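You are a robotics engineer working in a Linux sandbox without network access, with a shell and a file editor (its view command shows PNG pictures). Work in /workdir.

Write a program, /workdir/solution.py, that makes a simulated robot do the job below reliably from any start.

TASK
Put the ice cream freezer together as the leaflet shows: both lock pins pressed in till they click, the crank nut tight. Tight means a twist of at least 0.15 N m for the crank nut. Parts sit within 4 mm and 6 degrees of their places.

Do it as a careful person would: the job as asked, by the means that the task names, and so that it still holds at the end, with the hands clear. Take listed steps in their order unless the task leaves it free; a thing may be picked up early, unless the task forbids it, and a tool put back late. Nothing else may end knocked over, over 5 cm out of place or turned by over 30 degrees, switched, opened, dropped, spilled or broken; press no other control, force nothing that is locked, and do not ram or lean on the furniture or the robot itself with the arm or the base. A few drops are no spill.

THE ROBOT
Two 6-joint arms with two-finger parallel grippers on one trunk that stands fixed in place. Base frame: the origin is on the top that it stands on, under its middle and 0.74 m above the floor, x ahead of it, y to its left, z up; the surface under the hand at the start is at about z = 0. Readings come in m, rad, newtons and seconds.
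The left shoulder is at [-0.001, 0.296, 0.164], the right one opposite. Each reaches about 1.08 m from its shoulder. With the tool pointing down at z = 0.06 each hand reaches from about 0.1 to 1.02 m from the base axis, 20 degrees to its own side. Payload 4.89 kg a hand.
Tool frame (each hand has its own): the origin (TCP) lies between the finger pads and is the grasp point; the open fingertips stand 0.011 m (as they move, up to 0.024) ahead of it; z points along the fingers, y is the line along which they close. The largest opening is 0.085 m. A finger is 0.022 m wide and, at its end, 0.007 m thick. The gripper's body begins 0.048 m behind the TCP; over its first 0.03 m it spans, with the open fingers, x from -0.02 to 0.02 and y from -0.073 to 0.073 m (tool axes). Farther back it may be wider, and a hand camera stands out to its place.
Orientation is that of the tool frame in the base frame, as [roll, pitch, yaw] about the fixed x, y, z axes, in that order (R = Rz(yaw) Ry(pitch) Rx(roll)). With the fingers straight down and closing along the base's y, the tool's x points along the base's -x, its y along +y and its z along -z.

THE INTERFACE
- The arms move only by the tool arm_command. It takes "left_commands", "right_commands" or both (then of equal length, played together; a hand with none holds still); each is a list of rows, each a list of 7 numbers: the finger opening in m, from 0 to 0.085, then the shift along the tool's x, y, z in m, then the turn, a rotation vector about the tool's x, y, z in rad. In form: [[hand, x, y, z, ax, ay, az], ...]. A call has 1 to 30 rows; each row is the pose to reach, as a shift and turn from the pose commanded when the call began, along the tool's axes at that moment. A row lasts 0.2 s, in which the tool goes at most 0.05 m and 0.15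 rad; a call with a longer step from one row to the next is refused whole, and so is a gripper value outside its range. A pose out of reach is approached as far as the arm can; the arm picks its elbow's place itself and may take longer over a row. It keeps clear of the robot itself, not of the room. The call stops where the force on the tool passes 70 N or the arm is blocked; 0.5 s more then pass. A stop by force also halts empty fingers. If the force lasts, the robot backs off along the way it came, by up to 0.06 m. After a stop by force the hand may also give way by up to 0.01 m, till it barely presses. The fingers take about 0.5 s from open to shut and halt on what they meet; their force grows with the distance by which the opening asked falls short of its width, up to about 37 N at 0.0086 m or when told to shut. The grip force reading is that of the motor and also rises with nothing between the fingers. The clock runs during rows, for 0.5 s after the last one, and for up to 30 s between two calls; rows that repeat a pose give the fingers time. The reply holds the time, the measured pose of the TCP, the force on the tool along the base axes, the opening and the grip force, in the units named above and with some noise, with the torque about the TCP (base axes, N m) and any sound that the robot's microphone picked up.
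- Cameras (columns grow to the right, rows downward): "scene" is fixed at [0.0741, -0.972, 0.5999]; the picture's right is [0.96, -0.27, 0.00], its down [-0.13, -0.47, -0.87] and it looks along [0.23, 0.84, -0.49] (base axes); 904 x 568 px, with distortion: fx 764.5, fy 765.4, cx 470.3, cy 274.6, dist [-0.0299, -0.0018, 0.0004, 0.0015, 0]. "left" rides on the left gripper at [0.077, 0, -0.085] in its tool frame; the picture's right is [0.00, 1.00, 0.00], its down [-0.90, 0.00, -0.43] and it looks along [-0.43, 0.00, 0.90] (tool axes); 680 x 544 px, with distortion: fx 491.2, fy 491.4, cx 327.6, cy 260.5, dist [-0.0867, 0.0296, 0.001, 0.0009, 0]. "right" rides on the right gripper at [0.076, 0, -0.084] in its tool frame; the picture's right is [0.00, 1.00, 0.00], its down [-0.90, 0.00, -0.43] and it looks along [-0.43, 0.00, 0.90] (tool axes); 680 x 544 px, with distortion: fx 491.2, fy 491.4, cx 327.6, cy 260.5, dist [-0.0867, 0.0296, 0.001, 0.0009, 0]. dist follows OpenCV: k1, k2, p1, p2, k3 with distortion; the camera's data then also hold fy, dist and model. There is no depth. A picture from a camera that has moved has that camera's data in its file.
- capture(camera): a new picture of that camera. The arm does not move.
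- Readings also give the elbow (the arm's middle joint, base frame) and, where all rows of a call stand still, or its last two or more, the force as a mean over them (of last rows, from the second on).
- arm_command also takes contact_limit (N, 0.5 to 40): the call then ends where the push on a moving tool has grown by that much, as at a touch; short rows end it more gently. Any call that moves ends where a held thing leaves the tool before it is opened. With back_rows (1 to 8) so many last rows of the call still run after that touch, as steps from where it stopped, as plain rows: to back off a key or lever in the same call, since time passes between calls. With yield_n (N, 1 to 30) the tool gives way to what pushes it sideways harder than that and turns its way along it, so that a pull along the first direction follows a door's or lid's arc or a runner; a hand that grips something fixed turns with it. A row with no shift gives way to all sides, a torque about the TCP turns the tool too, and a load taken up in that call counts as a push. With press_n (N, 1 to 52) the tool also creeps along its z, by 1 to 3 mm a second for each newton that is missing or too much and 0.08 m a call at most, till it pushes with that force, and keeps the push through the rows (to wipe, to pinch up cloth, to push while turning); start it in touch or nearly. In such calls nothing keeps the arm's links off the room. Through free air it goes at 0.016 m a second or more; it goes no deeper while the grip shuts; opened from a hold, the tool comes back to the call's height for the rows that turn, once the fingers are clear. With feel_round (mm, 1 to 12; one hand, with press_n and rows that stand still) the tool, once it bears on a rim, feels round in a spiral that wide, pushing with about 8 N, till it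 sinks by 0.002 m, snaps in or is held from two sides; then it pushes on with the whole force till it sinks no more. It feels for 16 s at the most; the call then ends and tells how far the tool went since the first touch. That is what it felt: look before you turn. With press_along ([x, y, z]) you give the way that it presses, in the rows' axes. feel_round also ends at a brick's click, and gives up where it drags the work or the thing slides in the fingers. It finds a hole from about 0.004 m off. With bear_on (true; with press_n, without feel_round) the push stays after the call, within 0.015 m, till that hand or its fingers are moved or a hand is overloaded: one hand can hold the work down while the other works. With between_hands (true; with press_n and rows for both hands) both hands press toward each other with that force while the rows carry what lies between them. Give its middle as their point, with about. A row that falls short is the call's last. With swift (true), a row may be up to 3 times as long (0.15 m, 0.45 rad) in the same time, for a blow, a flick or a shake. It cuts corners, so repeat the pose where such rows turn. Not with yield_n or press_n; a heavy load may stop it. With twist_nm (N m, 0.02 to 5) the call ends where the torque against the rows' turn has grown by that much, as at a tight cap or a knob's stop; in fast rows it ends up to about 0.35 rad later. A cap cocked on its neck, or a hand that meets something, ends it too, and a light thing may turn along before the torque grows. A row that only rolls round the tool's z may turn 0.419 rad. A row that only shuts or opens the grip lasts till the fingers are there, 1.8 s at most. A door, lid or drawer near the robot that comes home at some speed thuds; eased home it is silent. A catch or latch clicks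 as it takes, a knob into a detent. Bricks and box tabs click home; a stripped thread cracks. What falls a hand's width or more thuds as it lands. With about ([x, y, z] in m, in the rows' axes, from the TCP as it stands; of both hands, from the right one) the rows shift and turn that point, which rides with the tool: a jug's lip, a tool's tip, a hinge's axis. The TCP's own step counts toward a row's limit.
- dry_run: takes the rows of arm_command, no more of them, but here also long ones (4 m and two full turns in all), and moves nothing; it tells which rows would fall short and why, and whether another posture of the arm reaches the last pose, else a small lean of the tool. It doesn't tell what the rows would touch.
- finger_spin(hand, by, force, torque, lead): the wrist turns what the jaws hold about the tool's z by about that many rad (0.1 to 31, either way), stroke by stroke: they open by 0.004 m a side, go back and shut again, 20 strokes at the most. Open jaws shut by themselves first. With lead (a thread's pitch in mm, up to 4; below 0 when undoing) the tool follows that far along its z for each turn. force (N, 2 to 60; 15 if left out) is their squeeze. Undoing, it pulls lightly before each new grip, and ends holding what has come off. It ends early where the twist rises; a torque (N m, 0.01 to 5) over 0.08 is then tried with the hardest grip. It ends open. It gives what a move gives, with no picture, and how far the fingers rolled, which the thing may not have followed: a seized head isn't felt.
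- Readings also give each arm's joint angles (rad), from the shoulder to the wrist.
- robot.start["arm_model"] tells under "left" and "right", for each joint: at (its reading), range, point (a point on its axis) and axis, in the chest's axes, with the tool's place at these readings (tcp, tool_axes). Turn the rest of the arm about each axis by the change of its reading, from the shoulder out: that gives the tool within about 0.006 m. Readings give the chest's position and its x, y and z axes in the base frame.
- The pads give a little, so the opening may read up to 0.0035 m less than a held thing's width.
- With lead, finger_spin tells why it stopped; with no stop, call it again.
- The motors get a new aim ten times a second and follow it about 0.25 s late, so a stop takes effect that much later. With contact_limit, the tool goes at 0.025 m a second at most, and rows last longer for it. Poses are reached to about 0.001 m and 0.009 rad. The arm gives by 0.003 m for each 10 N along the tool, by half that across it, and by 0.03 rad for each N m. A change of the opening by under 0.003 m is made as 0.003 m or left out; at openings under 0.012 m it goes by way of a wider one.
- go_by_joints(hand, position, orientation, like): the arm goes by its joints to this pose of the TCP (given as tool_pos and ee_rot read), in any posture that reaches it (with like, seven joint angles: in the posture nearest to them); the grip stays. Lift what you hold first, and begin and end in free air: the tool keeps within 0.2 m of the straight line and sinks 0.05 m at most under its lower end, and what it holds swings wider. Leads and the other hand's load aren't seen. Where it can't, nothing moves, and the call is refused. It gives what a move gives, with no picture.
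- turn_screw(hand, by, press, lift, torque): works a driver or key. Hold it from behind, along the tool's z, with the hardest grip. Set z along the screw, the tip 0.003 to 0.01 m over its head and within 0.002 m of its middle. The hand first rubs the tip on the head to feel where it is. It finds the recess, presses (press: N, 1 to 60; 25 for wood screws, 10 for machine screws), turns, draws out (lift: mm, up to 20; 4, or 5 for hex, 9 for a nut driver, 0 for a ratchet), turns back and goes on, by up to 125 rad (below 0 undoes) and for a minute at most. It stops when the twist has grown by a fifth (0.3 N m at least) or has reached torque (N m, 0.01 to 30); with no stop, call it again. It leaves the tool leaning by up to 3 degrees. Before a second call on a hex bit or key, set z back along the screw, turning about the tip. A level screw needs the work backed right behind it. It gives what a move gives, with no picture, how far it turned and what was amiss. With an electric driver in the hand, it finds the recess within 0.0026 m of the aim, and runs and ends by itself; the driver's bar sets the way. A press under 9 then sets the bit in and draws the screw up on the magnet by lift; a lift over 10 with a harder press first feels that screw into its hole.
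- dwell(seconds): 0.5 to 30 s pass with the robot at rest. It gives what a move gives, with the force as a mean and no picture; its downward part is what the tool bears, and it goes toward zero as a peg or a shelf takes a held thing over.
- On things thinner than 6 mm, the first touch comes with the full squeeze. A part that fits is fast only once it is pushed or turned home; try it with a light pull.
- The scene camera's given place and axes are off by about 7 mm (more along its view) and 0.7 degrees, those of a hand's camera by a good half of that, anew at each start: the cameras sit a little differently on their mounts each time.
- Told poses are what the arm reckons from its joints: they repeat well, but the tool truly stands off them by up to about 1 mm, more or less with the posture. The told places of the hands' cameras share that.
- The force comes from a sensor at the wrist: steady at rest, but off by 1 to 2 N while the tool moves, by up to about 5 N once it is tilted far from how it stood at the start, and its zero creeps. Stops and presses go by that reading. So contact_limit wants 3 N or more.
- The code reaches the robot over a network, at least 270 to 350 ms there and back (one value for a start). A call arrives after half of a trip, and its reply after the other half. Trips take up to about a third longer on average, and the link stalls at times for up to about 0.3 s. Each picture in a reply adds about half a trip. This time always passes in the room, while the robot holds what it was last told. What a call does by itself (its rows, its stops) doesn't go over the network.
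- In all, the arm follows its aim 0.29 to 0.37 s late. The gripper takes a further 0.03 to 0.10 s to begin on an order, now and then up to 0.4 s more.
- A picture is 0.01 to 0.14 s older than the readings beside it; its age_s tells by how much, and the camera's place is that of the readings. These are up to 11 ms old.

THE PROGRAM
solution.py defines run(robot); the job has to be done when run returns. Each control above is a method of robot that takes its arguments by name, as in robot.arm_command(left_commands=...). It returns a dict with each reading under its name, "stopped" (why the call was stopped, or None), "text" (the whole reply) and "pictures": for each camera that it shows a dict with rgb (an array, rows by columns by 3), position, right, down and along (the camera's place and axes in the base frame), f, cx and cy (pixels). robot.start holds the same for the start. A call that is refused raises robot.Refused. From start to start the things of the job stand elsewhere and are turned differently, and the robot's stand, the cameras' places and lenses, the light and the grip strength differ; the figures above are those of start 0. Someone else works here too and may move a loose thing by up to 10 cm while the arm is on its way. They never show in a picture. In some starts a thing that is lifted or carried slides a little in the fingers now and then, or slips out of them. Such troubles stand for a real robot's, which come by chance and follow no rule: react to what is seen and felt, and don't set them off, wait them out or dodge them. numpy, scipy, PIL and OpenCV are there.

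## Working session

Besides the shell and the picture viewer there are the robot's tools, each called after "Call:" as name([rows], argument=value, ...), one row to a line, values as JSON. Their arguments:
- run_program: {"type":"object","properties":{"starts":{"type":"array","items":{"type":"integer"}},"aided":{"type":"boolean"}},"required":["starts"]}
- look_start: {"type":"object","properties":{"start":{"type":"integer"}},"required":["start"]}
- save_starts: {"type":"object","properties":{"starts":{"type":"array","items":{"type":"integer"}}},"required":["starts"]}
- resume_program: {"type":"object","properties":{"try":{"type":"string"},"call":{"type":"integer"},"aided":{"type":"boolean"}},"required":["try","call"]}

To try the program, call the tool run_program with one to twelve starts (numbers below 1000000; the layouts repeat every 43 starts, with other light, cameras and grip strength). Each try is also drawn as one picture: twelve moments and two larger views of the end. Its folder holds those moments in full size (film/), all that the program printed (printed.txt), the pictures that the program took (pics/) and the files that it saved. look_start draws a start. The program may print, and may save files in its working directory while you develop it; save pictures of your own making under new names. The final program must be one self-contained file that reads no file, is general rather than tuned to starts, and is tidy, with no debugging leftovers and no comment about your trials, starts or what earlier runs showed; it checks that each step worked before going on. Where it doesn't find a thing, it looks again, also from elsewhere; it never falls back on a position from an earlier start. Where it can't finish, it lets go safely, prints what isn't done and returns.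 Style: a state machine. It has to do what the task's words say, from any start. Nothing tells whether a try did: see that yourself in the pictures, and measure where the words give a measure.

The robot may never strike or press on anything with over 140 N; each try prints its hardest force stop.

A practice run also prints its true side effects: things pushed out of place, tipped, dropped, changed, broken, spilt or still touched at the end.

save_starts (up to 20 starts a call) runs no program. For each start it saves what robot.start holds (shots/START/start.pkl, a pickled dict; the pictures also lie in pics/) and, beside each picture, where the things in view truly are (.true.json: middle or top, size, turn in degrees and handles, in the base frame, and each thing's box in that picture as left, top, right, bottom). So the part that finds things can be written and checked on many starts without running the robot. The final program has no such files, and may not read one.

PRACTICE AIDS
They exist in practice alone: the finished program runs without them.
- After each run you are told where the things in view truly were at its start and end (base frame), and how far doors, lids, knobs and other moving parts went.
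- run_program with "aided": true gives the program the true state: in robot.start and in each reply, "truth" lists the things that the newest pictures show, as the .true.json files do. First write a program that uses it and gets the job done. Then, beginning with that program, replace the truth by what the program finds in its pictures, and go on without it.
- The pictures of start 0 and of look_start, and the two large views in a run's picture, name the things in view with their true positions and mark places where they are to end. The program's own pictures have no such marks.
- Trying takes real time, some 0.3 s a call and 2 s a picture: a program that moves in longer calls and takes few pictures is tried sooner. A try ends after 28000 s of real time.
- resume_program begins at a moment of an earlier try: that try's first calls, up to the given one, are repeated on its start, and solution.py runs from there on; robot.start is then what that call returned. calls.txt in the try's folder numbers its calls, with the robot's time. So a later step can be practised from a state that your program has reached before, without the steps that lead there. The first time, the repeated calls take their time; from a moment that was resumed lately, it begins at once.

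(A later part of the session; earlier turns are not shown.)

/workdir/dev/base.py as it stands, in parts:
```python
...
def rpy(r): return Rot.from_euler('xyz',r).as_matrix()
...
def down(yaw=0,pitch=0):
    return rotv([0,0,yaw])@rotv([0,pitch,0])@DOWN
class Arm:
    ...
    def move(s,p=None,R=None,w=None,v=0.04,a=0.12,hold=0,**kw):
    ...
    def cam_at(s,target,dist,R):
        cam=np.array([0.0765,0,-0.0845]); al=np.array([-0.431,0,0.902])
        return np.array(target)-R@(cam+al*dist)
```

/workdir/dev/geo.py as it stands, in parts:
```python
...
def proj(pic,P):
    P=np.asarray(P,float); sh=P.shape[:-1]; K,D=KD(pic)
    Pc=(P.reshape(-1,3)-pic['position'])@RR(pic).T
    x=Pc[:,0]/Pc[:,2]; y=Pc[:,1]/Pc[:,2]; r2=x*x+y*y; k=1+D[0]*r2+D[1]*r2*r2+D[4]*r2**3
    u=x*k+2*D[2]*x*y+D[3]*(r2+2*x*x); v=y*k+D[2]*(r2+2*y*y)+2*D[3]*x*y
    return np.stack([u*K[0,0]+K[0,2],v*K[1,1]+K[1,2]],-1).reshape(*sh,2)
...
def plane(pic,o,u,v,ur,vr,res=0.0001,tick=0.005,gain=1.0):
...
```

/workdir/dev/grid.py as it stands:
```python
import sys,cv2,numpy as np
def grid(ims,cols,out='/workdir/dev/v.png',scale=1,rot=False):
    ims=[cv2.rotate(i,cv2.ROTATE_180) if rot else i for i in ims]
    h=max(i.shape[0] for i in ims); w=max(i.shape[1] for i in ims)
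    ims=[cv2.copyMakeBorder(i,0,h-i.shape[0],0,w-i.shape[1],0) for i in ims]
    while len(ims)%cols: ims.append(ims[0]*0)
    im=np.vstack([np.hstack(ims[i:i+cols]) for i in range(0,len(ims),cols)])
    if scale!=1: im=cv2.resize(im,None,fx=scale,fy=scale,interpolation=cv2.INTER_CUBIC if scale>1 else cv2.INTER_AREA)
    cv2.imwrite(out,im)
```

View /workdir/dev/v.png

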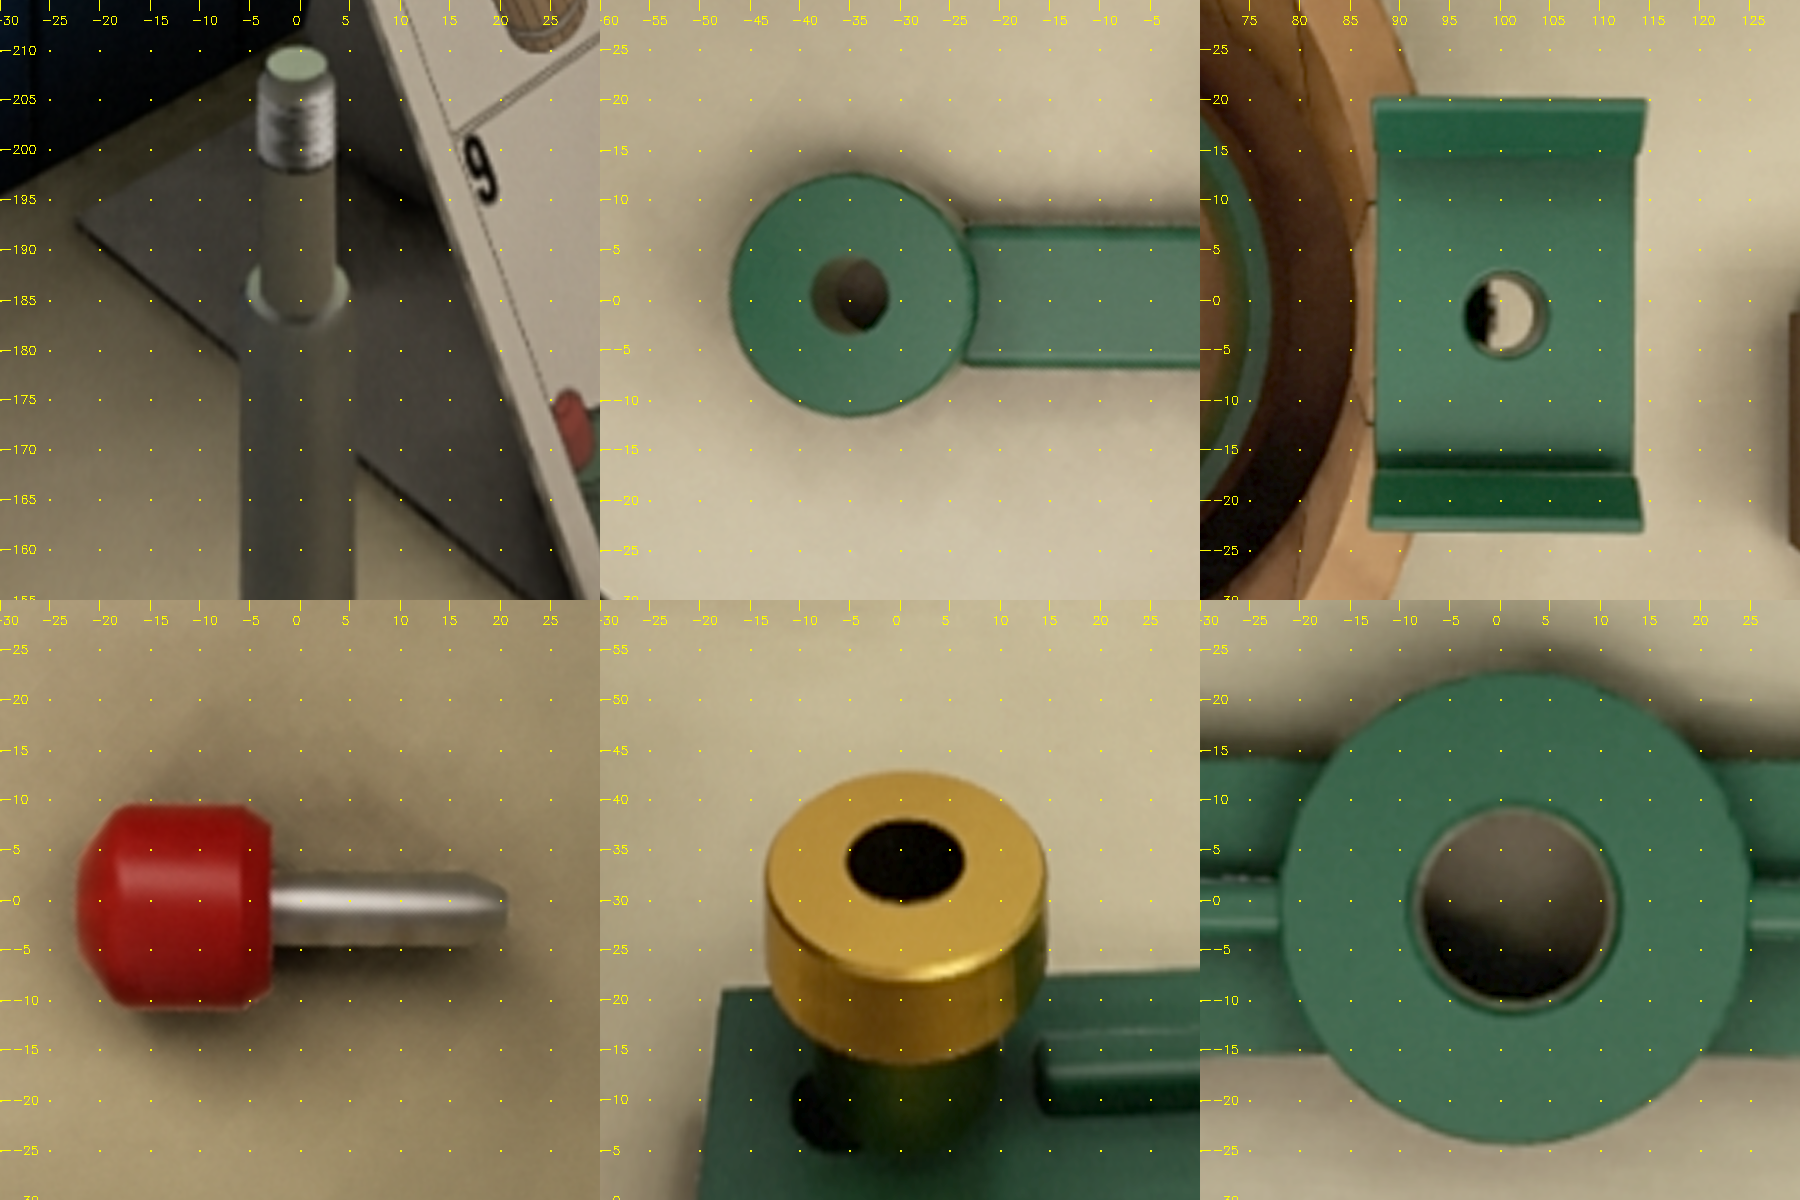

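```bash
cd /workdir; python3 - <<'E'
import sys; sys.path.insert(0,'dev')
from grid import *; from geo import *
from scipy.spatial.transform import Rotation as Rot
SH=pickle.load(open('runs/005_start0/photos.pkl','rb'))
ims=[]
for k,h in ((5,'left'),(12,'right')):
    pic,r=SH[k][1],SH[k][3]
    R=Rot.from_euler('xyz',r[h+'_ee_rot']).as_matrix(); p=np.array(r[h+'_tool_pos'])
    print(R.T@(pic['position']-p), RR(pic)@R, r[h+'_width'])
    S=3
    im=cv2.resize(pic['rgb'][:,:,::-1],None,fx=S,fy=S,interpolation=cv2.INTER_CUBIC)
    im=(255*(im/255.)**0.6).astype(np.uint8)
    for s in (-1,1):
        for x in (-.011,.011):
            for y in (.0425,.0495):
                for z in (0.011,-0.0265):
                    u=proj(pic,p+R@[x,s*y,z]); cv2.circle(im,tuple(((u+.5)*S-.5).round().astype(int)),2,(0,0,255),-1)
    ims+=[im[310*S:,20*S:240*S],im[310*S:,440*S:660*S]]
grid(ims,2)
for s in range(33):
    d=pickle.load(open(f'shots/{s}/start.pkl','rb'))
    out=[]
    for h in ('left','right'):
        pic=d['pictures'][h]; R=Rot.from_euler('xyz',d[h+'_ee_rot']).as_matrix(); p=np.array(d[h+'_tool_pos'])
        out+=[(R.T@(pic['position']-p)*1000).round(1), np.array(d[h+'_joint angles'])[[0,1,3]].round(2),p.round(2)]
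    if s<12: print(s,*out, d['arm_model']['left']['point'][0], pic['f'],pic['cx'],pic['dist'][0])
    else: print(s,out[1],out[2],out[4],out[5])
E
```

```text
[ 0.0771 -0.0007 -0.084 ] [[ 0.0001  1.     -0.0021]
 [-0.9026 -0.0009 -0.4304]
 [-0.4303  0.0019  0.9027]] 0.0851
[ 0.076   0.0008 -0.0839] [[-0.0018  1.      0.0003]
 [-0.9021 -0.0015 -0.4314]
 [-0.4315 -0.0011  0.9021]] 0.0851
0 [ 77.4   0.6 -84.1] [0.46 0.32 1.27] [0.56 0.02 0.32] [ 76.9   0.5 -83.7] [-0.43 -0.32  1.97] [ 0.44 -0.45  0.3 ] [0.06, 0.42, 0.0] 491.2 327.6 -0.0867
1 [ 76.7   0.3 -84.2] [0.18 0.02 1.68] [0.53 0.2  0.29] [ 76.1   0.5 -84.5] [0.21 0.04 1.54] [ 0.53 -0.19  0.35] [0.06, 0.42, 0.0] 491.2 327.6 -0.0867
2 [ 76.5  -0.  -84.1] [0.18 0.01 1.5 ] [0.52 0.2  0.37] [ 76.   -0.7 -85. ] [ 0.05 -0.11  1.8 ] [ 0.49 -0.26  0.3 ] [0.06, 0.42, 0.0] 491.2 327.6 -0.0867
3 [ 76.   -0.1 -84.8] [0.38 0.22 1.39] [0.56 0.08 0.32] [ 76.1  -0.1 -84.6] [-0.23 -0.34  1.72] [ 0.42 -0.37  0.4 ] [0.06, 0.42, 0.0] 491.2 327.6 -0.0867
4 [ 77.4   0.2 -84.3] [0.21 0.05 1.61] [0.53 0.18 0.31] [ 77.7   0.2 -84.7] [ 0.14 -0.03  1.55] [ 0.52 -0.22  0.37] [0.06, 0.42, 0.0] 491.2 327.6 -0.0867
5 [ 77.    0.6 -84.5] [-0.23 -0.09  1.62] [0.53 0.39 0.36] [ 77.2   0.8 -84.7] [0.23 0.06 1.51] [ 0.53 -0.17  0.35] [0.06, 0.42, 0.0] 491.2 327.6 -0.0867
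6 [ 76.3   0.1 -84.4] [-0.48  0.01  1.54] [0.56 0.53 0.36] [ 76.1  -0.  -84.7] [0.43 0.29 1.31] [ 0.56 -0.04  0.32] [0.06, 0.42, 0.0] 491.2 327.6 -0.0867
7 [ 77.4   0.2 -84.3] [0.26 0.1  1.55] [0.54 0.15 0.32] [ 77.5   0.6 -84.9] [-0.42  0.14  1.43] [ 0.62 -0.52  0.35] [0.06, 0.42, 0.0] 491.2 327.6 -0.0867
8 [ 76.6   0.7 -84.3] [0.19 0.03 1.61] [0.53 0.19 0.32] [ 76.3   0.8 -84.9] [0.01 0.24 1.37] [ 0.65 -0.28  0.32] [0.06, 0.42, 0.0] 491.2 327.6 -0.0867
9 [ 76.7  -0.7 -84.5] [0.39 0.23 1.37] [0.56 0.07 0.32] [ 76.9  -0.4 -84.9] [-1.62 -0.36  1.93] [ 0.18 -0.77  0.32] [0.06, 0.42, 0.0] 491.2 327.6 -0.0867
10 [ 76.3  -0.6 -84.2] [0.18 0.17 1.42] [0.59 0.19 0.34] [ 75.9  -0.6 -85. ] [-0.15  0.21  1.48] [ 0.65 -0.37  0.29] [0.06, 0.42, 0.0] 491.2 327.6 -0.0867
11 [ 76.7  -0.3 -84.5] [0.36 0.21 1.39] [0.55 0.09 0.33] [ 76.8  -0.6 -84.9] [-1.12 -0.22  1.9 ] [ 0.35 -0.72  0.29] [0.06, 0.42, 0.0] 491.2 327.6 -0.0867
12 [0.25 0.09 1.44] [0.54 0.16 0.36] [-0.07  0.01  1.52] [ 0.56 -0.32  0.37]
13 [ 0.16 -0.01  1.68] [0.52 0.21 0.31] [-0.13  0.13  1.47] [ 0.62 -0.36  0.33]
14 [0.44 0.06 1.45] [0.47 0.08 0.37] [-0.34 -0.15  1.82] [ 0.51 -0.43  0.3 ]
15 [ 0.12 -0.05  1.59] [0.51 0.23 0.36] [ 0.11 -0.06  1.67] [ 0.51 -0.24  0.33]
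16 [0.06 0.02 1.5 ] [0.55 0.26 0.37] [0.28 0.12 1.44] [ 0.54 -0.14  0.35]
17 [0.28 0.25 1.41] [0.59 0.12 0.3 ] [-0.29  0.16  1.53] [ 0.63 -0.45  0.29]
18 [0.48 0.11 1.32] [0.47 0.06 0.4 ] [-0.34 -0.28  1.87] [ 0.46 -0.42  0.32]
19 [0.48 0.34 1.22] [0.56 0.01 0.33] [-0.49 -0.21  1.62] [ 0.48 -0.49  0.4 ]
20 [0.44 0.46 1.12] [0.62 0.01 0.3 ] [-0.59 -0.31  1.88] [ 0.44 -0.51  0.33]
21 [-0.14 -0.28  1.67] [0.45 0.34 0.4 ] [ 0.38 -0.01  1.46] [ 0.46 -0.11  0.39]
22 [0.36 0.21 1.39] [0.55 0.09 0.33] [-0.24  0.15  1.45] [ 0.63 -0.42  0.33]
23 [0.4  0.25 1.39] [0.56 0.07 0.31] [-0.22 -0.06  1.62] [ 0.54 -0.39  0.35]
24 [0.41 0.26 1.26] [0.56 0.06 0.35] [-0.32 -0.05  1.7 ] [ 0.55 -0.44  0.32]
25 [0.2  0.03 1.51] [0.53 0.19 0.36] [-0.19  0.02  1.56] [ 0.58 -0.38  0.34]
26 [ 0.38 -0.01  1.48] [0.46 0.11 0.39] [ 0.01 -0.15  1.6 ] [ 0.49 -0.28  0.39]
27 [-0.31 -0.17  1.79] [0.5  0.42 0.32] [0.36 0.21 1.45] [ 0.55 -0.09  0.31]
28 [ 0.1  -0.07  1.59] [0.51 0.24 0.37] [ 0.14 -0.03  1.48] [ 0.52 -0.22  0.39]
29 [0.19 0.02 1.46] [0.53 0.2  0.38] [ 0.06 -0.1   1.65] [ 0.5  -0.26  0.35]
30 [0.25 0.08 1.53] [0.54 0.16 0.33] [ 0.04 -0.13  1.79] [ 0.49 -0.27  0.31]
31 [0.42 0.03 1.47] [0.47 0.09 0.38] [-0.05  0.12  1.53] [ 0.61 -0.31  0.32]
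32 [0.18 0.02 1.57] [0.53 0.2  0.34] [0.01 0.26 1.47] [ 0.65 -0.28  0.27]
```

View /workdir/dev/v.png

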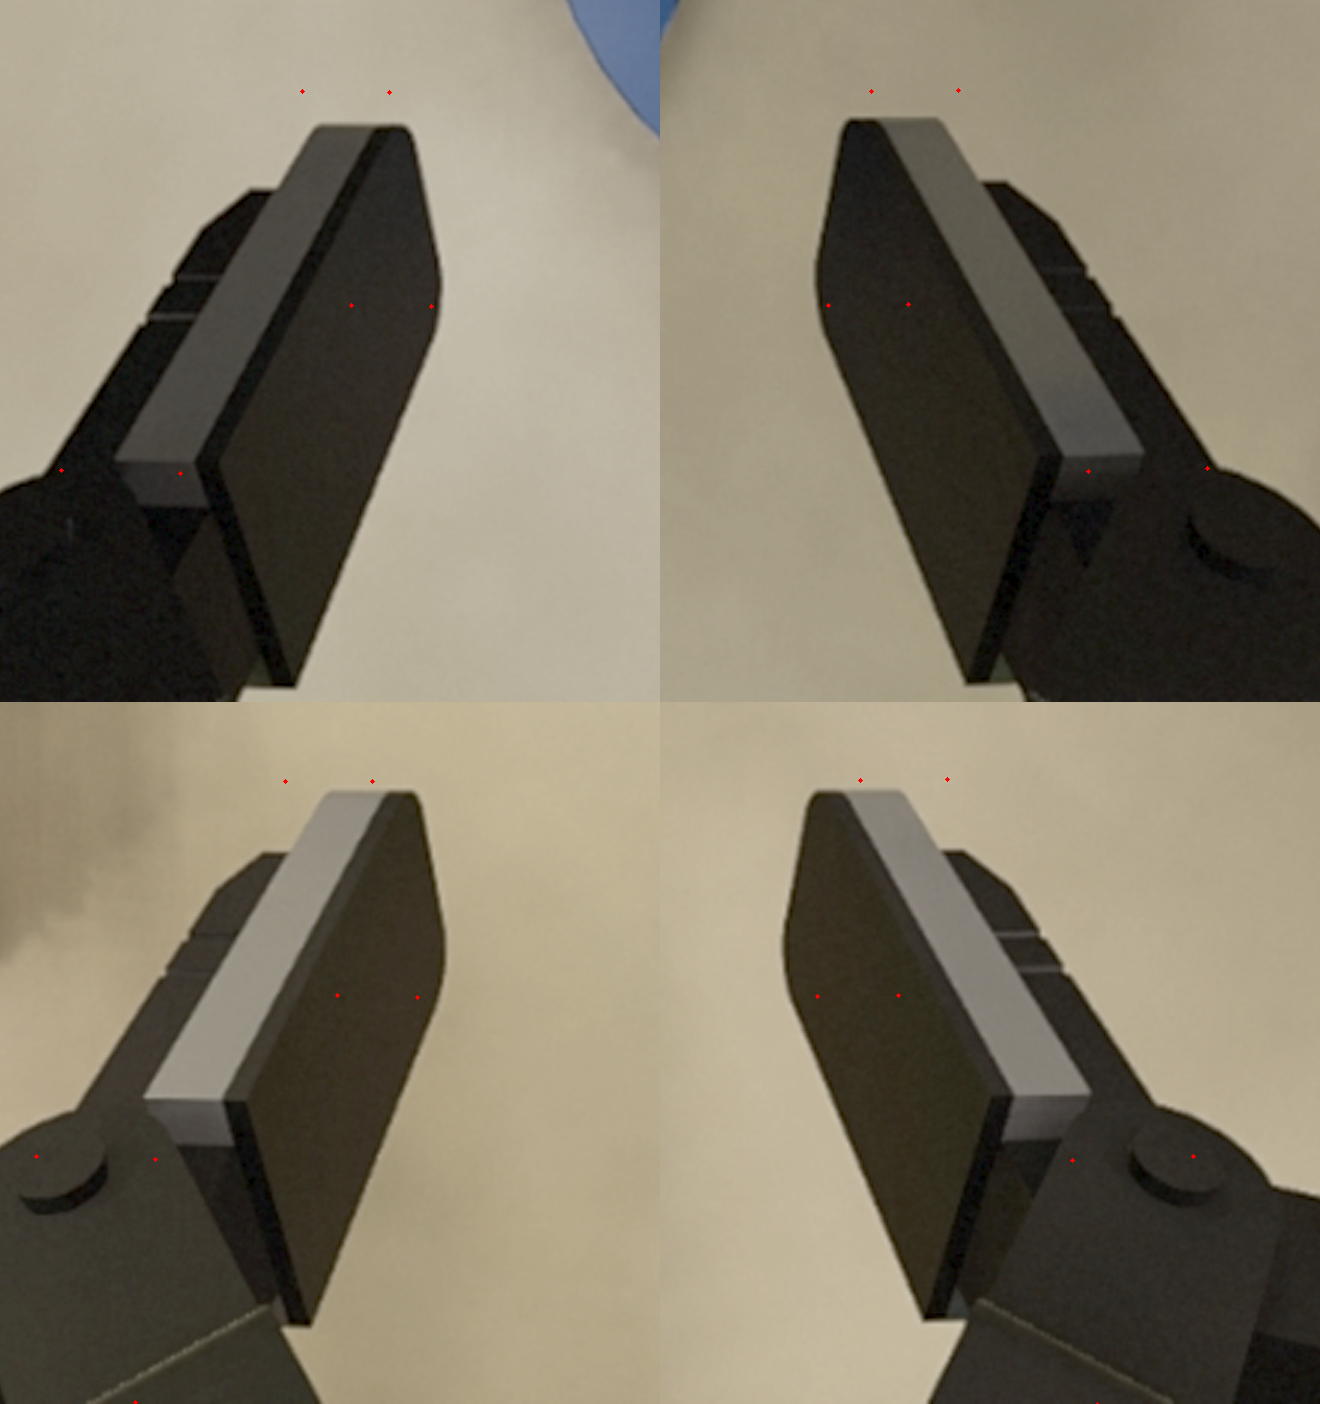

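```bash
cd /workdir; python3 - <<'E'
import sys; sys.path.insert(0,'dev')
from grid import *; from geo import *
ims=[]
for s in (1,6,8,9,10,14,17,24,27,28,31,32):
    d=pickle.load(open(f'shots/{s}/start.pkl','rb')); pic=d['pictures']['scene']
    im=plane(pic,[0,0,0],[0,-1,0],[1,0,0],(-1,1),(-0.2,1.0),res=0.003,tick=0.1)
    cv2.putText(im,str(s),(600,380),0,1,(255,0,255),2); ims.append(im)
grid(ims,3)
ims=[]
for s in (0,4,11,15,18,19):
    d=pickle.load(open(f'shots/{s}/start.pkl','rb')); pic=d['pictures']['scene']
    ims.append(plane(pic,[0,0,0],[1,0,0],[0,0,1],(-.3,.2),(-0.05,.7),res=0.0015,tick=0.05))
grid(ims,6,'dev/v2.png')
E
```

```text
(no output)
```

View /workdir/dev/v.png

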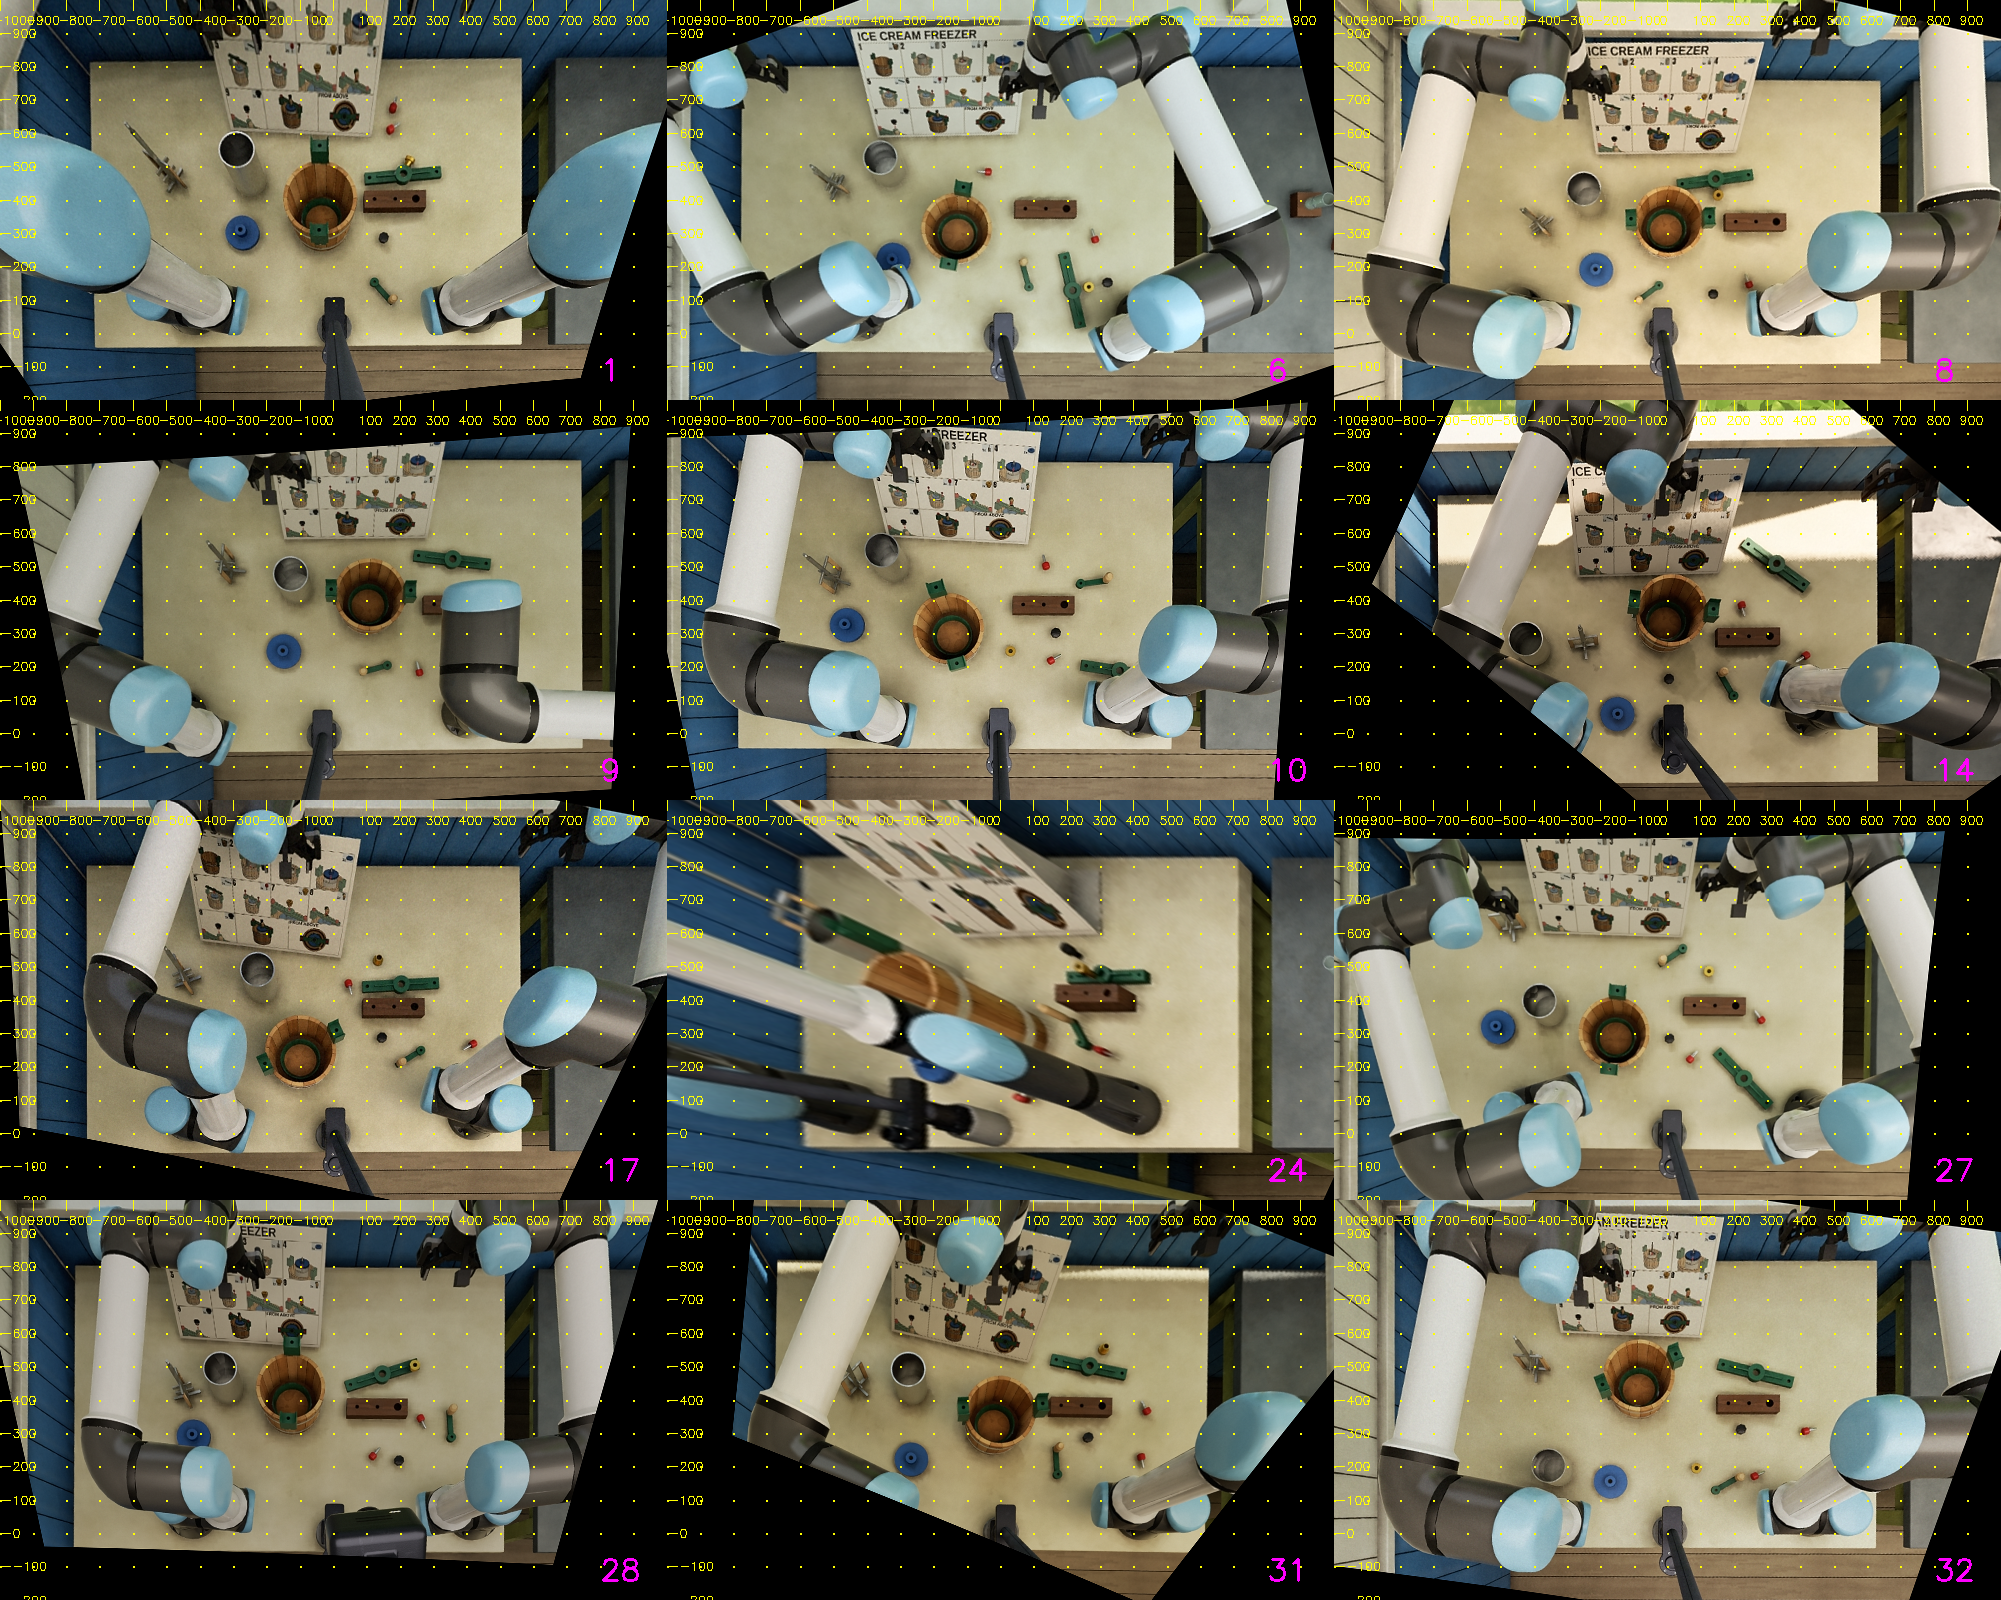

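View /workdir/dev/v2.png

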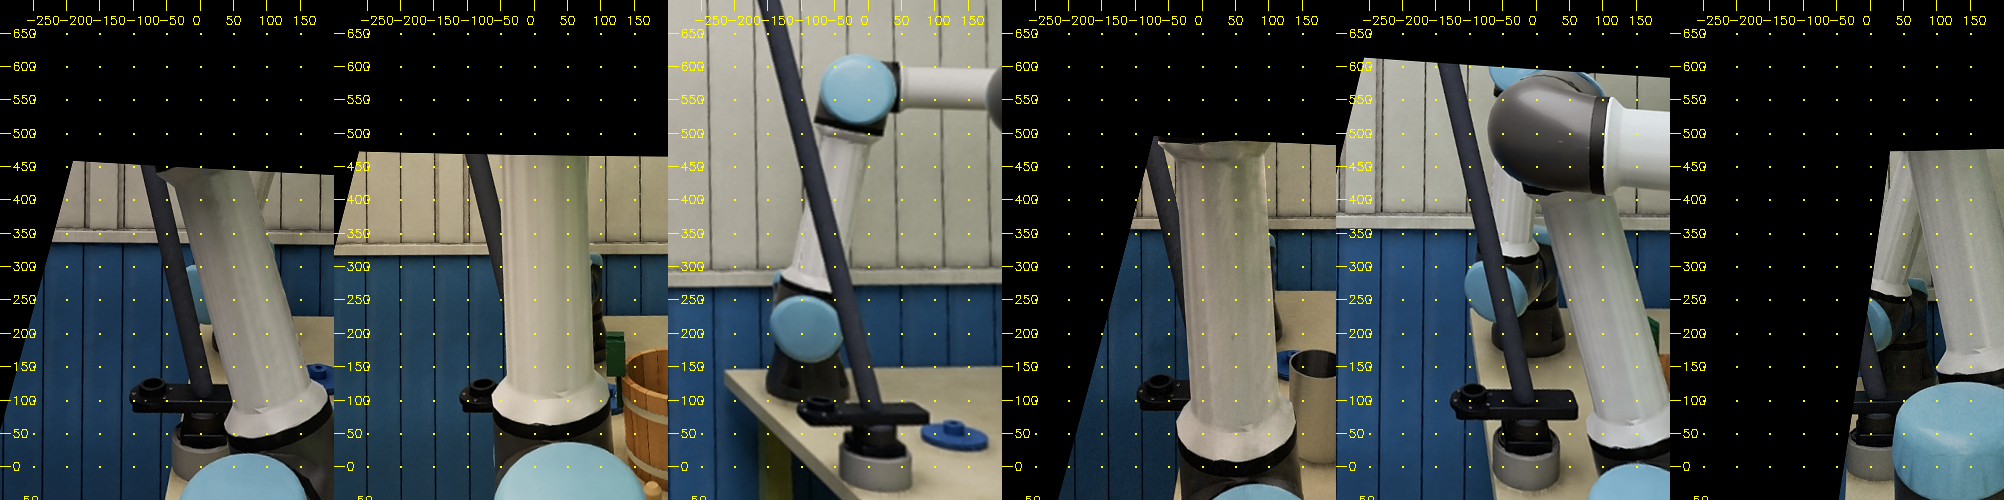

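```bash
cd /workdir; cat > dev/kin.py <<'E'
import numpy as np
from scipy.spatial.transform import Rotation as Rot
UP=np.array([0,0,1.])
class Kin:
    def __init__(s,start,name):
        m=start['arm_model'][name]; s.s=1 if name=='left' else -1
        s.base=np.array(m['point'][0])+np.array(start['chest position'])
        s.lim=np.delete(np.array(m['range']),2,0)
    def fk(s,q):
        q1,q2,q3,q4,q5,q6=q; psi=-s.s*q1
        f=np.array([np.cos(psi),np.sin(psi),0]); m=np.array([-np.sin(psi),np.cos(psi),0]); n=-s.s*m
        E=s.base+0.007*n+0.425*(np.sin(q2)*f+np.cos(q2)*UP)
        W1=E+0.392*(np.sin(q2+q3)*f+np.cos(q2+q3)*UP); th=q2+q3-q4
        a=np.cos(th)*f-np.sin(th)*UP; W3=W1+0.127*n+0.1*a
        t=np.sin(q5)*np.cross(m,a)+np.cos(q5)*n
        x=-np.cos(q6)*a+s.s*np.sin(q6)*np.cross(t,a)
        return W3+0.242*t,np.c_[x,np.cross(t,x),t],E
    def ik(s,p,R):
        t=R[:,2]; d=p-0.242*t-s.base; h=np.hypot(d[0],d[1])
        if h<0.14: return None
        psi=np.arctan2(d[1],d[0])+s.s*np.arcsin(0.134/h)
        f=np.array([np.cos(psi),np.sin(psi),0]); m=np.array([-np.sin(psi),np.cos(psi),0]); n=-s.s*m
        q5=np.arccos(t@n); a=np.cross((t-np.cos(q5)*n)/np.sin(q5),m); th=np.arctan2(-a[2],a@f)
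        r,z=d@f-0.1*np.cos(th),d[2]+0.1*np.sin(th)
        c=(r*r+z*z-0.425**2-0.392**2)/(2*0.425*0.392)
        if abs(c)>1: return None
        q3=np.arccos(c); q2=np.arctan2(r,z)-np.arctan2(0.392*np.sin(q3),0.425+0.392*c)
        q6=np.arctan2(s.s*R[:,0]@np.cross(t,a),-R[:,0]@a)
        return np.array([-s.s*psi,q2,q3,q2+q3-th,q5,q6])
E
python3 - <<'E'
import sys; sys.path.insert(0,'dev')
from kin import *; import pickle
np.set_printoptions(precision=4,suppress=True,linewidth=150)
st=pickle.load(open('shots/0/start.pkl','rb'))
SH=pickle.load(open('runs/005_start0/photos.pkl','rb'))
for i,s in enumerate(SH[::2]):
    h='left' if 2*i<7 else 'right'; r=s[3]; K=Kin(st,h); q=np.delete(r[h+'_joint angles'],2)
    p,R,E=K.fk(q); Rm=Rot.from_euler('xyz',r[h+'_ee_rot']).as_matrix()
    print(h,(p-r[h+'_tool_pos'])*1000,Rot.from_matrix(R.T@Rm).magnitude().round(4),np.abs(K.ik(np.array(r[h+'_tool_pos']),Rm)-q).max().round(4))
E
cat dev/base.py dev/kin.py - > solution.py <<'E'
SH=[]
def err(A,r):
    return (np.array(r[A.n+'_tool_pos'])-A.p)*1000, Rot.from_matrix(rpy(r[A.n+'_ee_rot'])@A.R.T).as_rotvec()*1000
def run(robot):
    L=Arm(robot,'left'); R=Arm(robot,'right')
    L.move([0.45,0.42,0.42])
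    r=R.move([0.33,-0.45,0.3]); print('a',*err(R,r))
    r=R.move([0.33,-0.45,0.08]); print('b',*err(R,r))
    for i in range(2):
        r=robot.dwell(seconds=0.5); print('dwell',*err(R,r))
    for i in range(8):
        r=R.move(R.p+[0.0003 if i<4 else -0.0003,0,0]); print('step',*err(R,r))
    for i in range(4):
        r=R.move(R.p+[0,0.001 if i<2 else -0.001,0]); print('step',*err(R,r))
    r=robot.dry_run(right_commands=[[0.085,0.1,0,0,0,0,0],[0.085,0.25,0,0,0,0,0]]); print(r)
    r=robot.dry_run(right_commands=[[0.085,0.02,0,0,0,0,0]]); print(r)
    R.move([0.33,-0.5,0.08],down(0.5))
    for w in (0.085,0.05,0.03,0.0):
        r=R.move([0.33,-0.5,0.035],w=w,hold=3); print(w,r['right_width'],r['right_finger_force'],r['time_s'])
        r=R.move([0.33,-0.5,0.0],v=0.002,contact_limit=4); print('touch',r['right_tool_pos'],r['right_ft_force'],r['time_s'])
        if w==0: print(r['text'])
        r=robot.dwell(seconds=0.5); print('  dwell',r['right_tool_pos'],r['right_ft_force'])
        r=R.move(R.p+[0,0,-0.003]); print('  3 more',r['right_tool_pos'],r['right_ft_force'])
        r=R.move(R.p+[0,0,0.02]); print('  up',*err(R,r))
    R.move([0.33,-0.5,0.3])
    print(robot.start['truth'][0])
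E
```

```text
Traceback (most recent call last):
  File "<stdin>", line 9, in <module>
AttributeError: 'float' object has no attribute 'round'
```

Call:
run_program(starts=[8], aided=true)

```text
start 8: the program ran to its end; ended at 59 s after 41 calls; force stops 0; side effects: none; picture: runs/006_start8/film.png
truly, at the start (base frame, m): freezer tub middle [0.303, -0.016, 0.094], turned -89.0 degrees; cream can middle [0.39, 0.21, 0.064], turned -128.0 degrees; dasher middle [0.317, 0.351, 0.104], turned 39.0 degrees; can lid middle [0.186, 0.191, 0.015], turned -93.0 degrees; freezer bridge middle [0.455, -0.164, 0.009], turned -82.0 degrees; bearing bush middle [0.405, -0.171, 0.012], turned 90.0 degrees; freezer crank middle [0.117, 0.035, 0.026], turned 126.0 degrees; lock pin middle [0.152, -0.261, 0.011], turned 20.0 degrees; crank nut middle [0.112, -0.156, 0.012], turned 40.0 degrees; leaflet middle [0.63, -0.016, 0.133], turned -89.0 degrees; pin holder middle [0.325, -0.28, 0.015], turned -90.0 degrees
truly, at the end (base frame, m): freezer tub middle [0.303, -0.016, 0.094], turned -89.0 degrees; cream can middle [0.39, 0.21, 0.064], turned -128.0 degrees; dasher middle [0.317, 0.351, 0.104], turned 39.0 degrees; can lid middle [0.186, 0.191, 0.015], turned -93.0 degrees; freezer bridge middle [0.455, -0.164, 0.009], turned -82.0 degrees; bearing bush middle [0.405, -0.171, 0.012], turned 90.0 degrees; freezer crank middle [0.117, 0.035, 0.026], turned 126.0 degrees; lock pin middle [0.204, -0.494, 0.011], turned 27.0 degrees; lock pin middle [0.152, -0.261, 0.011], turned 20.0 degrees; crank nut middle [0.112, -0.156, 0.012], turned 40.0 degrees; pin holder middle [0.325, -0.28, 0.015], turned -90.0 degrees
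 commanded pose now lies on the row's line, as far along as the tool got
touch [0.33, -0.5002, 0.0112] [-0.1, 0.0, 1.2] 30.6
  dwell [0.33, -0.5002, 0.0112] [-0.2, 0.2, 1.4]
  3 more [0.3301, -0.5003, 0.011] [-2.3, 1.8, 10.7]
  up [-0.2  0.4  0. ] [-0.9546  1.7575 -0.    ]
0.05 0.0499 0.0 35.7
STOP stopped in row 9 (right hand): the force on the tool changed by as much as was asked; the commanded pose now lies on the row's line, as far along as the tool got
touch [0.3304, -0.5003, 0.0211] [0.0, 0.7, 2.0] 38.4
  dwell [0.3304, -0.5003, 0.0211] [0.3, 0.8, 1.2]
  3 more [0.3306, -0.5006, 0.021] [-1.9, 1.4, 10.2]
  up [-1.3  1.1 -0.4] [0. 0. 0.]
0.03 0.0301 0.0 43.5
STOP stopped in row 8 (right hand): the force on the tool changed by as much as was asked; the commanded pose now lies on the row's line, as far along as the tool got
touch [0.3299, -0.4996, 0.0238] [-0.3, -0.1, 0.7] 45.9
  dwell [0.3299, -0.4996, 0.0239] [-0.5, 0.0, 0.6]
  3 more [0.33, -0.4998, 0.0238] [-2.6, 1.3, 10.0]
  up [-0.4  0.2 -0.2] [-1.9203 -1.0431 -0.    ]
0.0 0.0 25.4 51.0
STOP stopped in row 8 (right hand): the force on the tool changed by as much as was asked; the commanded pose now lies on the row's line, as far along as the tool got
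touch [0.3299, -0.4998, 0.0242] [0.0, 0.5, 1.6] 53.3
time_s: 53.3
left_tool_pos: [0.4499, 0.4195, 0.4198]
left_ee_rot: [3.14, 0.0, -3.14]
left_ft_force: [-0.4, -0.2, -0.1]
left_torque: [0.05, -0.08, 0.0]
left_width: 0.0853
left_finger_force: 0.1
left_joint angles: [-0.349, -0.276, 0.0, 1.618, 1.342, 1.573, -0.347]
left_elbow: [-0.0459, 0.3742, 0.5731]
right_tool_pos: [0.3299, -0.4998, 0.0242]
right_ee_rot: [3.141, 0.0, -2.644]
right_ft_force: [0.0, 0.5, 1.6]
right_torque: [-0.08, -0.03, 0.01]
right_width: 0.0
right_finger_force: 25.9
right_joint angles: [-0.784, -0.208, 0.0, 2.705, 2.499, 1.571, -1.281]
right_elbow: [0.0031, -0.353, 0.58]
right joints allow a turn about the tool's z of: [4.189, -1.745]
chest position: [0.0001, 0.0001, 0.1641]
chest axes: [[1.0, 0.0, 0.0], [0.0, 1.0, 0.0], [0.0, 0.0, 1.0]]
stopped in row 8 (right hand): the force on the tool changed by as much as was asked; the commanded pose now lies on the row's line, as far along as the tool got
  dwell [0.3299, -0.4997, 0.0242] [-0.4, 0.6, 0.6]
  3 more [0.3299, -0.4998, 0.0242] [-2.6, 2.4, 9.9]
  up [-0.3  0.4 -0.3] [-1.9203 -1.0431 -0.    ]
{'name': 'freezer tub', 'centre': [0.303, -0.016, 0.094], 'size': [0.228, 0.185, 0.187], 'yaw': -89.0, 'tilt': 0, 'foot_top_z': [0.0, 0.187]}
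```

```bash
cd /workdir; head -22 runs/006_start8/printed.txt | cut -c1-700; python3 - <<'E'
import sys; sys.path.insert(0,'dev')
from kin import *; import pickle
np.set_printoptions(precision=4,suppress=True,linewidth=150)
st=pickle.load(open('shots/0/start.pkl','rb'))
SH=pickle.load(open('runs/005_start0/photos.pkl','rb'))
for i,s in enumerate(SH[::2]):
    h='left' if 2*i<7 else 'right'; r=s[3]; K=Kin(st,h); q=np.delete(r[h+'_joint angles'],2)
    p,R,E=K.fk(q); Rm=Rot.from_euler('xyz',r[h+'_ee_rot']).as_matrix()
    print(h,(p-r[h+'_tool_pos'])*1000,round(Rot.from_matrix(R.T@Rm).magnitude(),4),np.abs(K.ik(np.array(r[h+'_tool_pos']),Rm)-q).max().round(4))
E
```

```text
a [-0.6  0.4 -0.5] [ 1.0018 -2.9994  0.0035]
b [-0.8  0.   0.5] [-0.0002  2.     -1.    ]
dwell [-0.7  0.   0.7] [-1.1853 -0.0001 -1.0024]
dwell [-0.7  0.   0.7] [-1.1853 -0.0001 -1.0024]
step [-0.  -0.3  0.3] [-1.1853 -0.0001 -1.0024]
step [-0.3 -0.3  0.3] [-1.1853 -0.0001 -1.0024]
step [-0.6 -0.3  0.3] [-1.1853 -0.0001 -1.0024]
step [-0.  -0.5  0.4] [-1.1853 -0.0001 -1.0024]
step [ 0.3 -0.6  0.4] [-1.1853 -0.0001 -1.0024]
step [-0.2 -0.3  0.2] [-1.1853 -0.0001 -1.0024]
step [ 0.1 -0.3  0.1] [-1.1853 -0.0001 -1.0024]
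step [ 0.4 -0.3  0.2] [-1.1853 -0.0001 -1.0024]
step [-0.5 -0.2  0.3] [-1.1853 -0.0001 -1.0024]
step [ 0.  -0.2  0.3] [-1.1853 -0.0001 -1.0024]
step [-0.2 -0.1  0.3] [-1.1853 -0.0001 -1.0024]
step [ 0.3 -0.2  0.1] [-1.1853 -0.0001 -1.0024]
{'stopped': None, 'text': "right hand would fall short: row 1, 2 (row 1: the arm would meet the robot's body; short by 0.026 m and 0.0 rad; no clear posture reaches the last pose from here)", 'right hand would fall short': "row 1, 2 (row 1: the arm would meet the robot's body; short by 0.026 m and 0.0 rad; no clear posture reaches the last pose from here)", 'truth': [{'name': 'freezer tub', 'centre': [0.303, -0.016, 0.094], 'size': [0.228, 0.185, 0.187], 'yaw': -89.0, 'tilt': 0, 'foot_top_z': [0.0, 0.187]}, {'name': 'cream can', 'centre': [0.39, 0.21, 0.064], 'size': [0.092, 0.092, 0.128], 'yaw': -128.0, 'tilt': 0, 'foot_top_z': [0.0, 0.128]}, {'name': 'dasher', 'centre': [0.317, 0.351, 0.10
{'stopped': None, 'text': 'every row is in reach', 'every row is in reach': '', 'truth': [{'name': 'freezer tub', 'centre': [0.303, -0.016, 0.094], 'size': [0.228, 0.185, 0.187], 'yaw': -89.0, 'tilt': 0, 'foot_top_z': [0.0, 0.187]}, {'name': 'cream can', 'centre': [0.39, 0.21, 0.064], 'size': [0.092, 0.092, 0.128], 'yaw': -128.0, 'tilt': 0, 'foot_top_z': [0.0, 0.128]}, {'name': 'dasher', 'centre': [0.317, 0.351, 0.104], 'size': [0.082, 0.082, 0.208], 'yaw': 39.0, 'tilt': 0, 'foot_top_z': [0.0, 0.208]}, {'name': 'can lid', 'centre': [0.186, 0.191, 0.015], 'size': [0.1, 0.1, 0.03], 'yaw': -93.0, 'tilt': 0, 'foot_top_z': [0.0, 0.03]}, {'name': 'freezer bridge', 'centre': [0.455, -0.164, 0.009],
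0.085 0.0853 0.1 26.9
STOP stopped in row 15 (right hand): the force on the tool changed by as much as was asked; the commanded pose now lies on the row's line, as far along as the tool got
touch [0.33, -0.5002, 0.0112] [-0.1, 0.0, 1.2] 30.6
  dwell [0.33, -0.5002, 0.0112] [-0.2, 0.2, 1.4]
left [-0.0765 -0.3653  0.0419] 0.0011 0.0008
left [-0.2414 -0.1468  0.1848] 0.0014 0.0012
left [-0.155   0.7263 -0.2135] 0.0026 0.0019
left [-0.1838  0.0967  0.1004] 0.0008 0.0021
right [-0.5837  0.4536  0.006 ] 0.002 0.0021
right [-0.0747  0.0173  0.1721] 0.0013 0.0014
right [0.4133 0.3788 0.5235] 0.0014 0.0013
right [ 0.2228 -0.0934 -0.0677] 0.0018 0.0013
```

```bash
cd /workdir; cat dev/base.py dev/kin.py - > solution.py <<'E'
SH=[]
def snap(robot,A,tag,r):
    c=robot.capture(camera=A.n); SH.append((tag,A.n,c['pictures'][A.n],{k:v for k,v in r.items() if k not in('truth','text')}))
def run(robot):
    L=Arm(robot,'left'); R=Arm(robot,'right')
    T={t['name']:t for t in robot.start['truth']}
    c=np.array(T['freezer tub']['centre']); c[2]=0.15
    L.move([0.45,0.45,0.42]); R.move([0.45,-0.45,0.42])
    for A,s in ((L,1),(R,-1)):
        for yaw,pitch,dist in ((0,0.446,0.33),(0,0,0.33),(0.0,-0.25,0.38),(1.2,0.446,0.3),(1.2,0,0.33),(-1.0,0.446,0.42),(-1.0,0,0.33),(-2.0,0.0,0.33),(-2.0,0.446,0.3),(-2.9,0.2,0.33),(-1.5,-0.3,0.42)):
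            Q=down(s*yaw,pitch); r=A.move(A.cam_at(c,dist,Q),Q,hold=2); snap(robot,A,'ba',r)
        A.move([0.4,0.3*s,0.42],down(-s*0.7)); A.move([0.4,0.45*s,0.42],down())
        for w in (0.085,0.06,0.03):
            r=A.move(w=w,hold=4); snap(robot,A,'fing',r)
    pickle.dump((SH,robot.start),open('photos.pkl','wb'))
E
```

```text
(no output)
```

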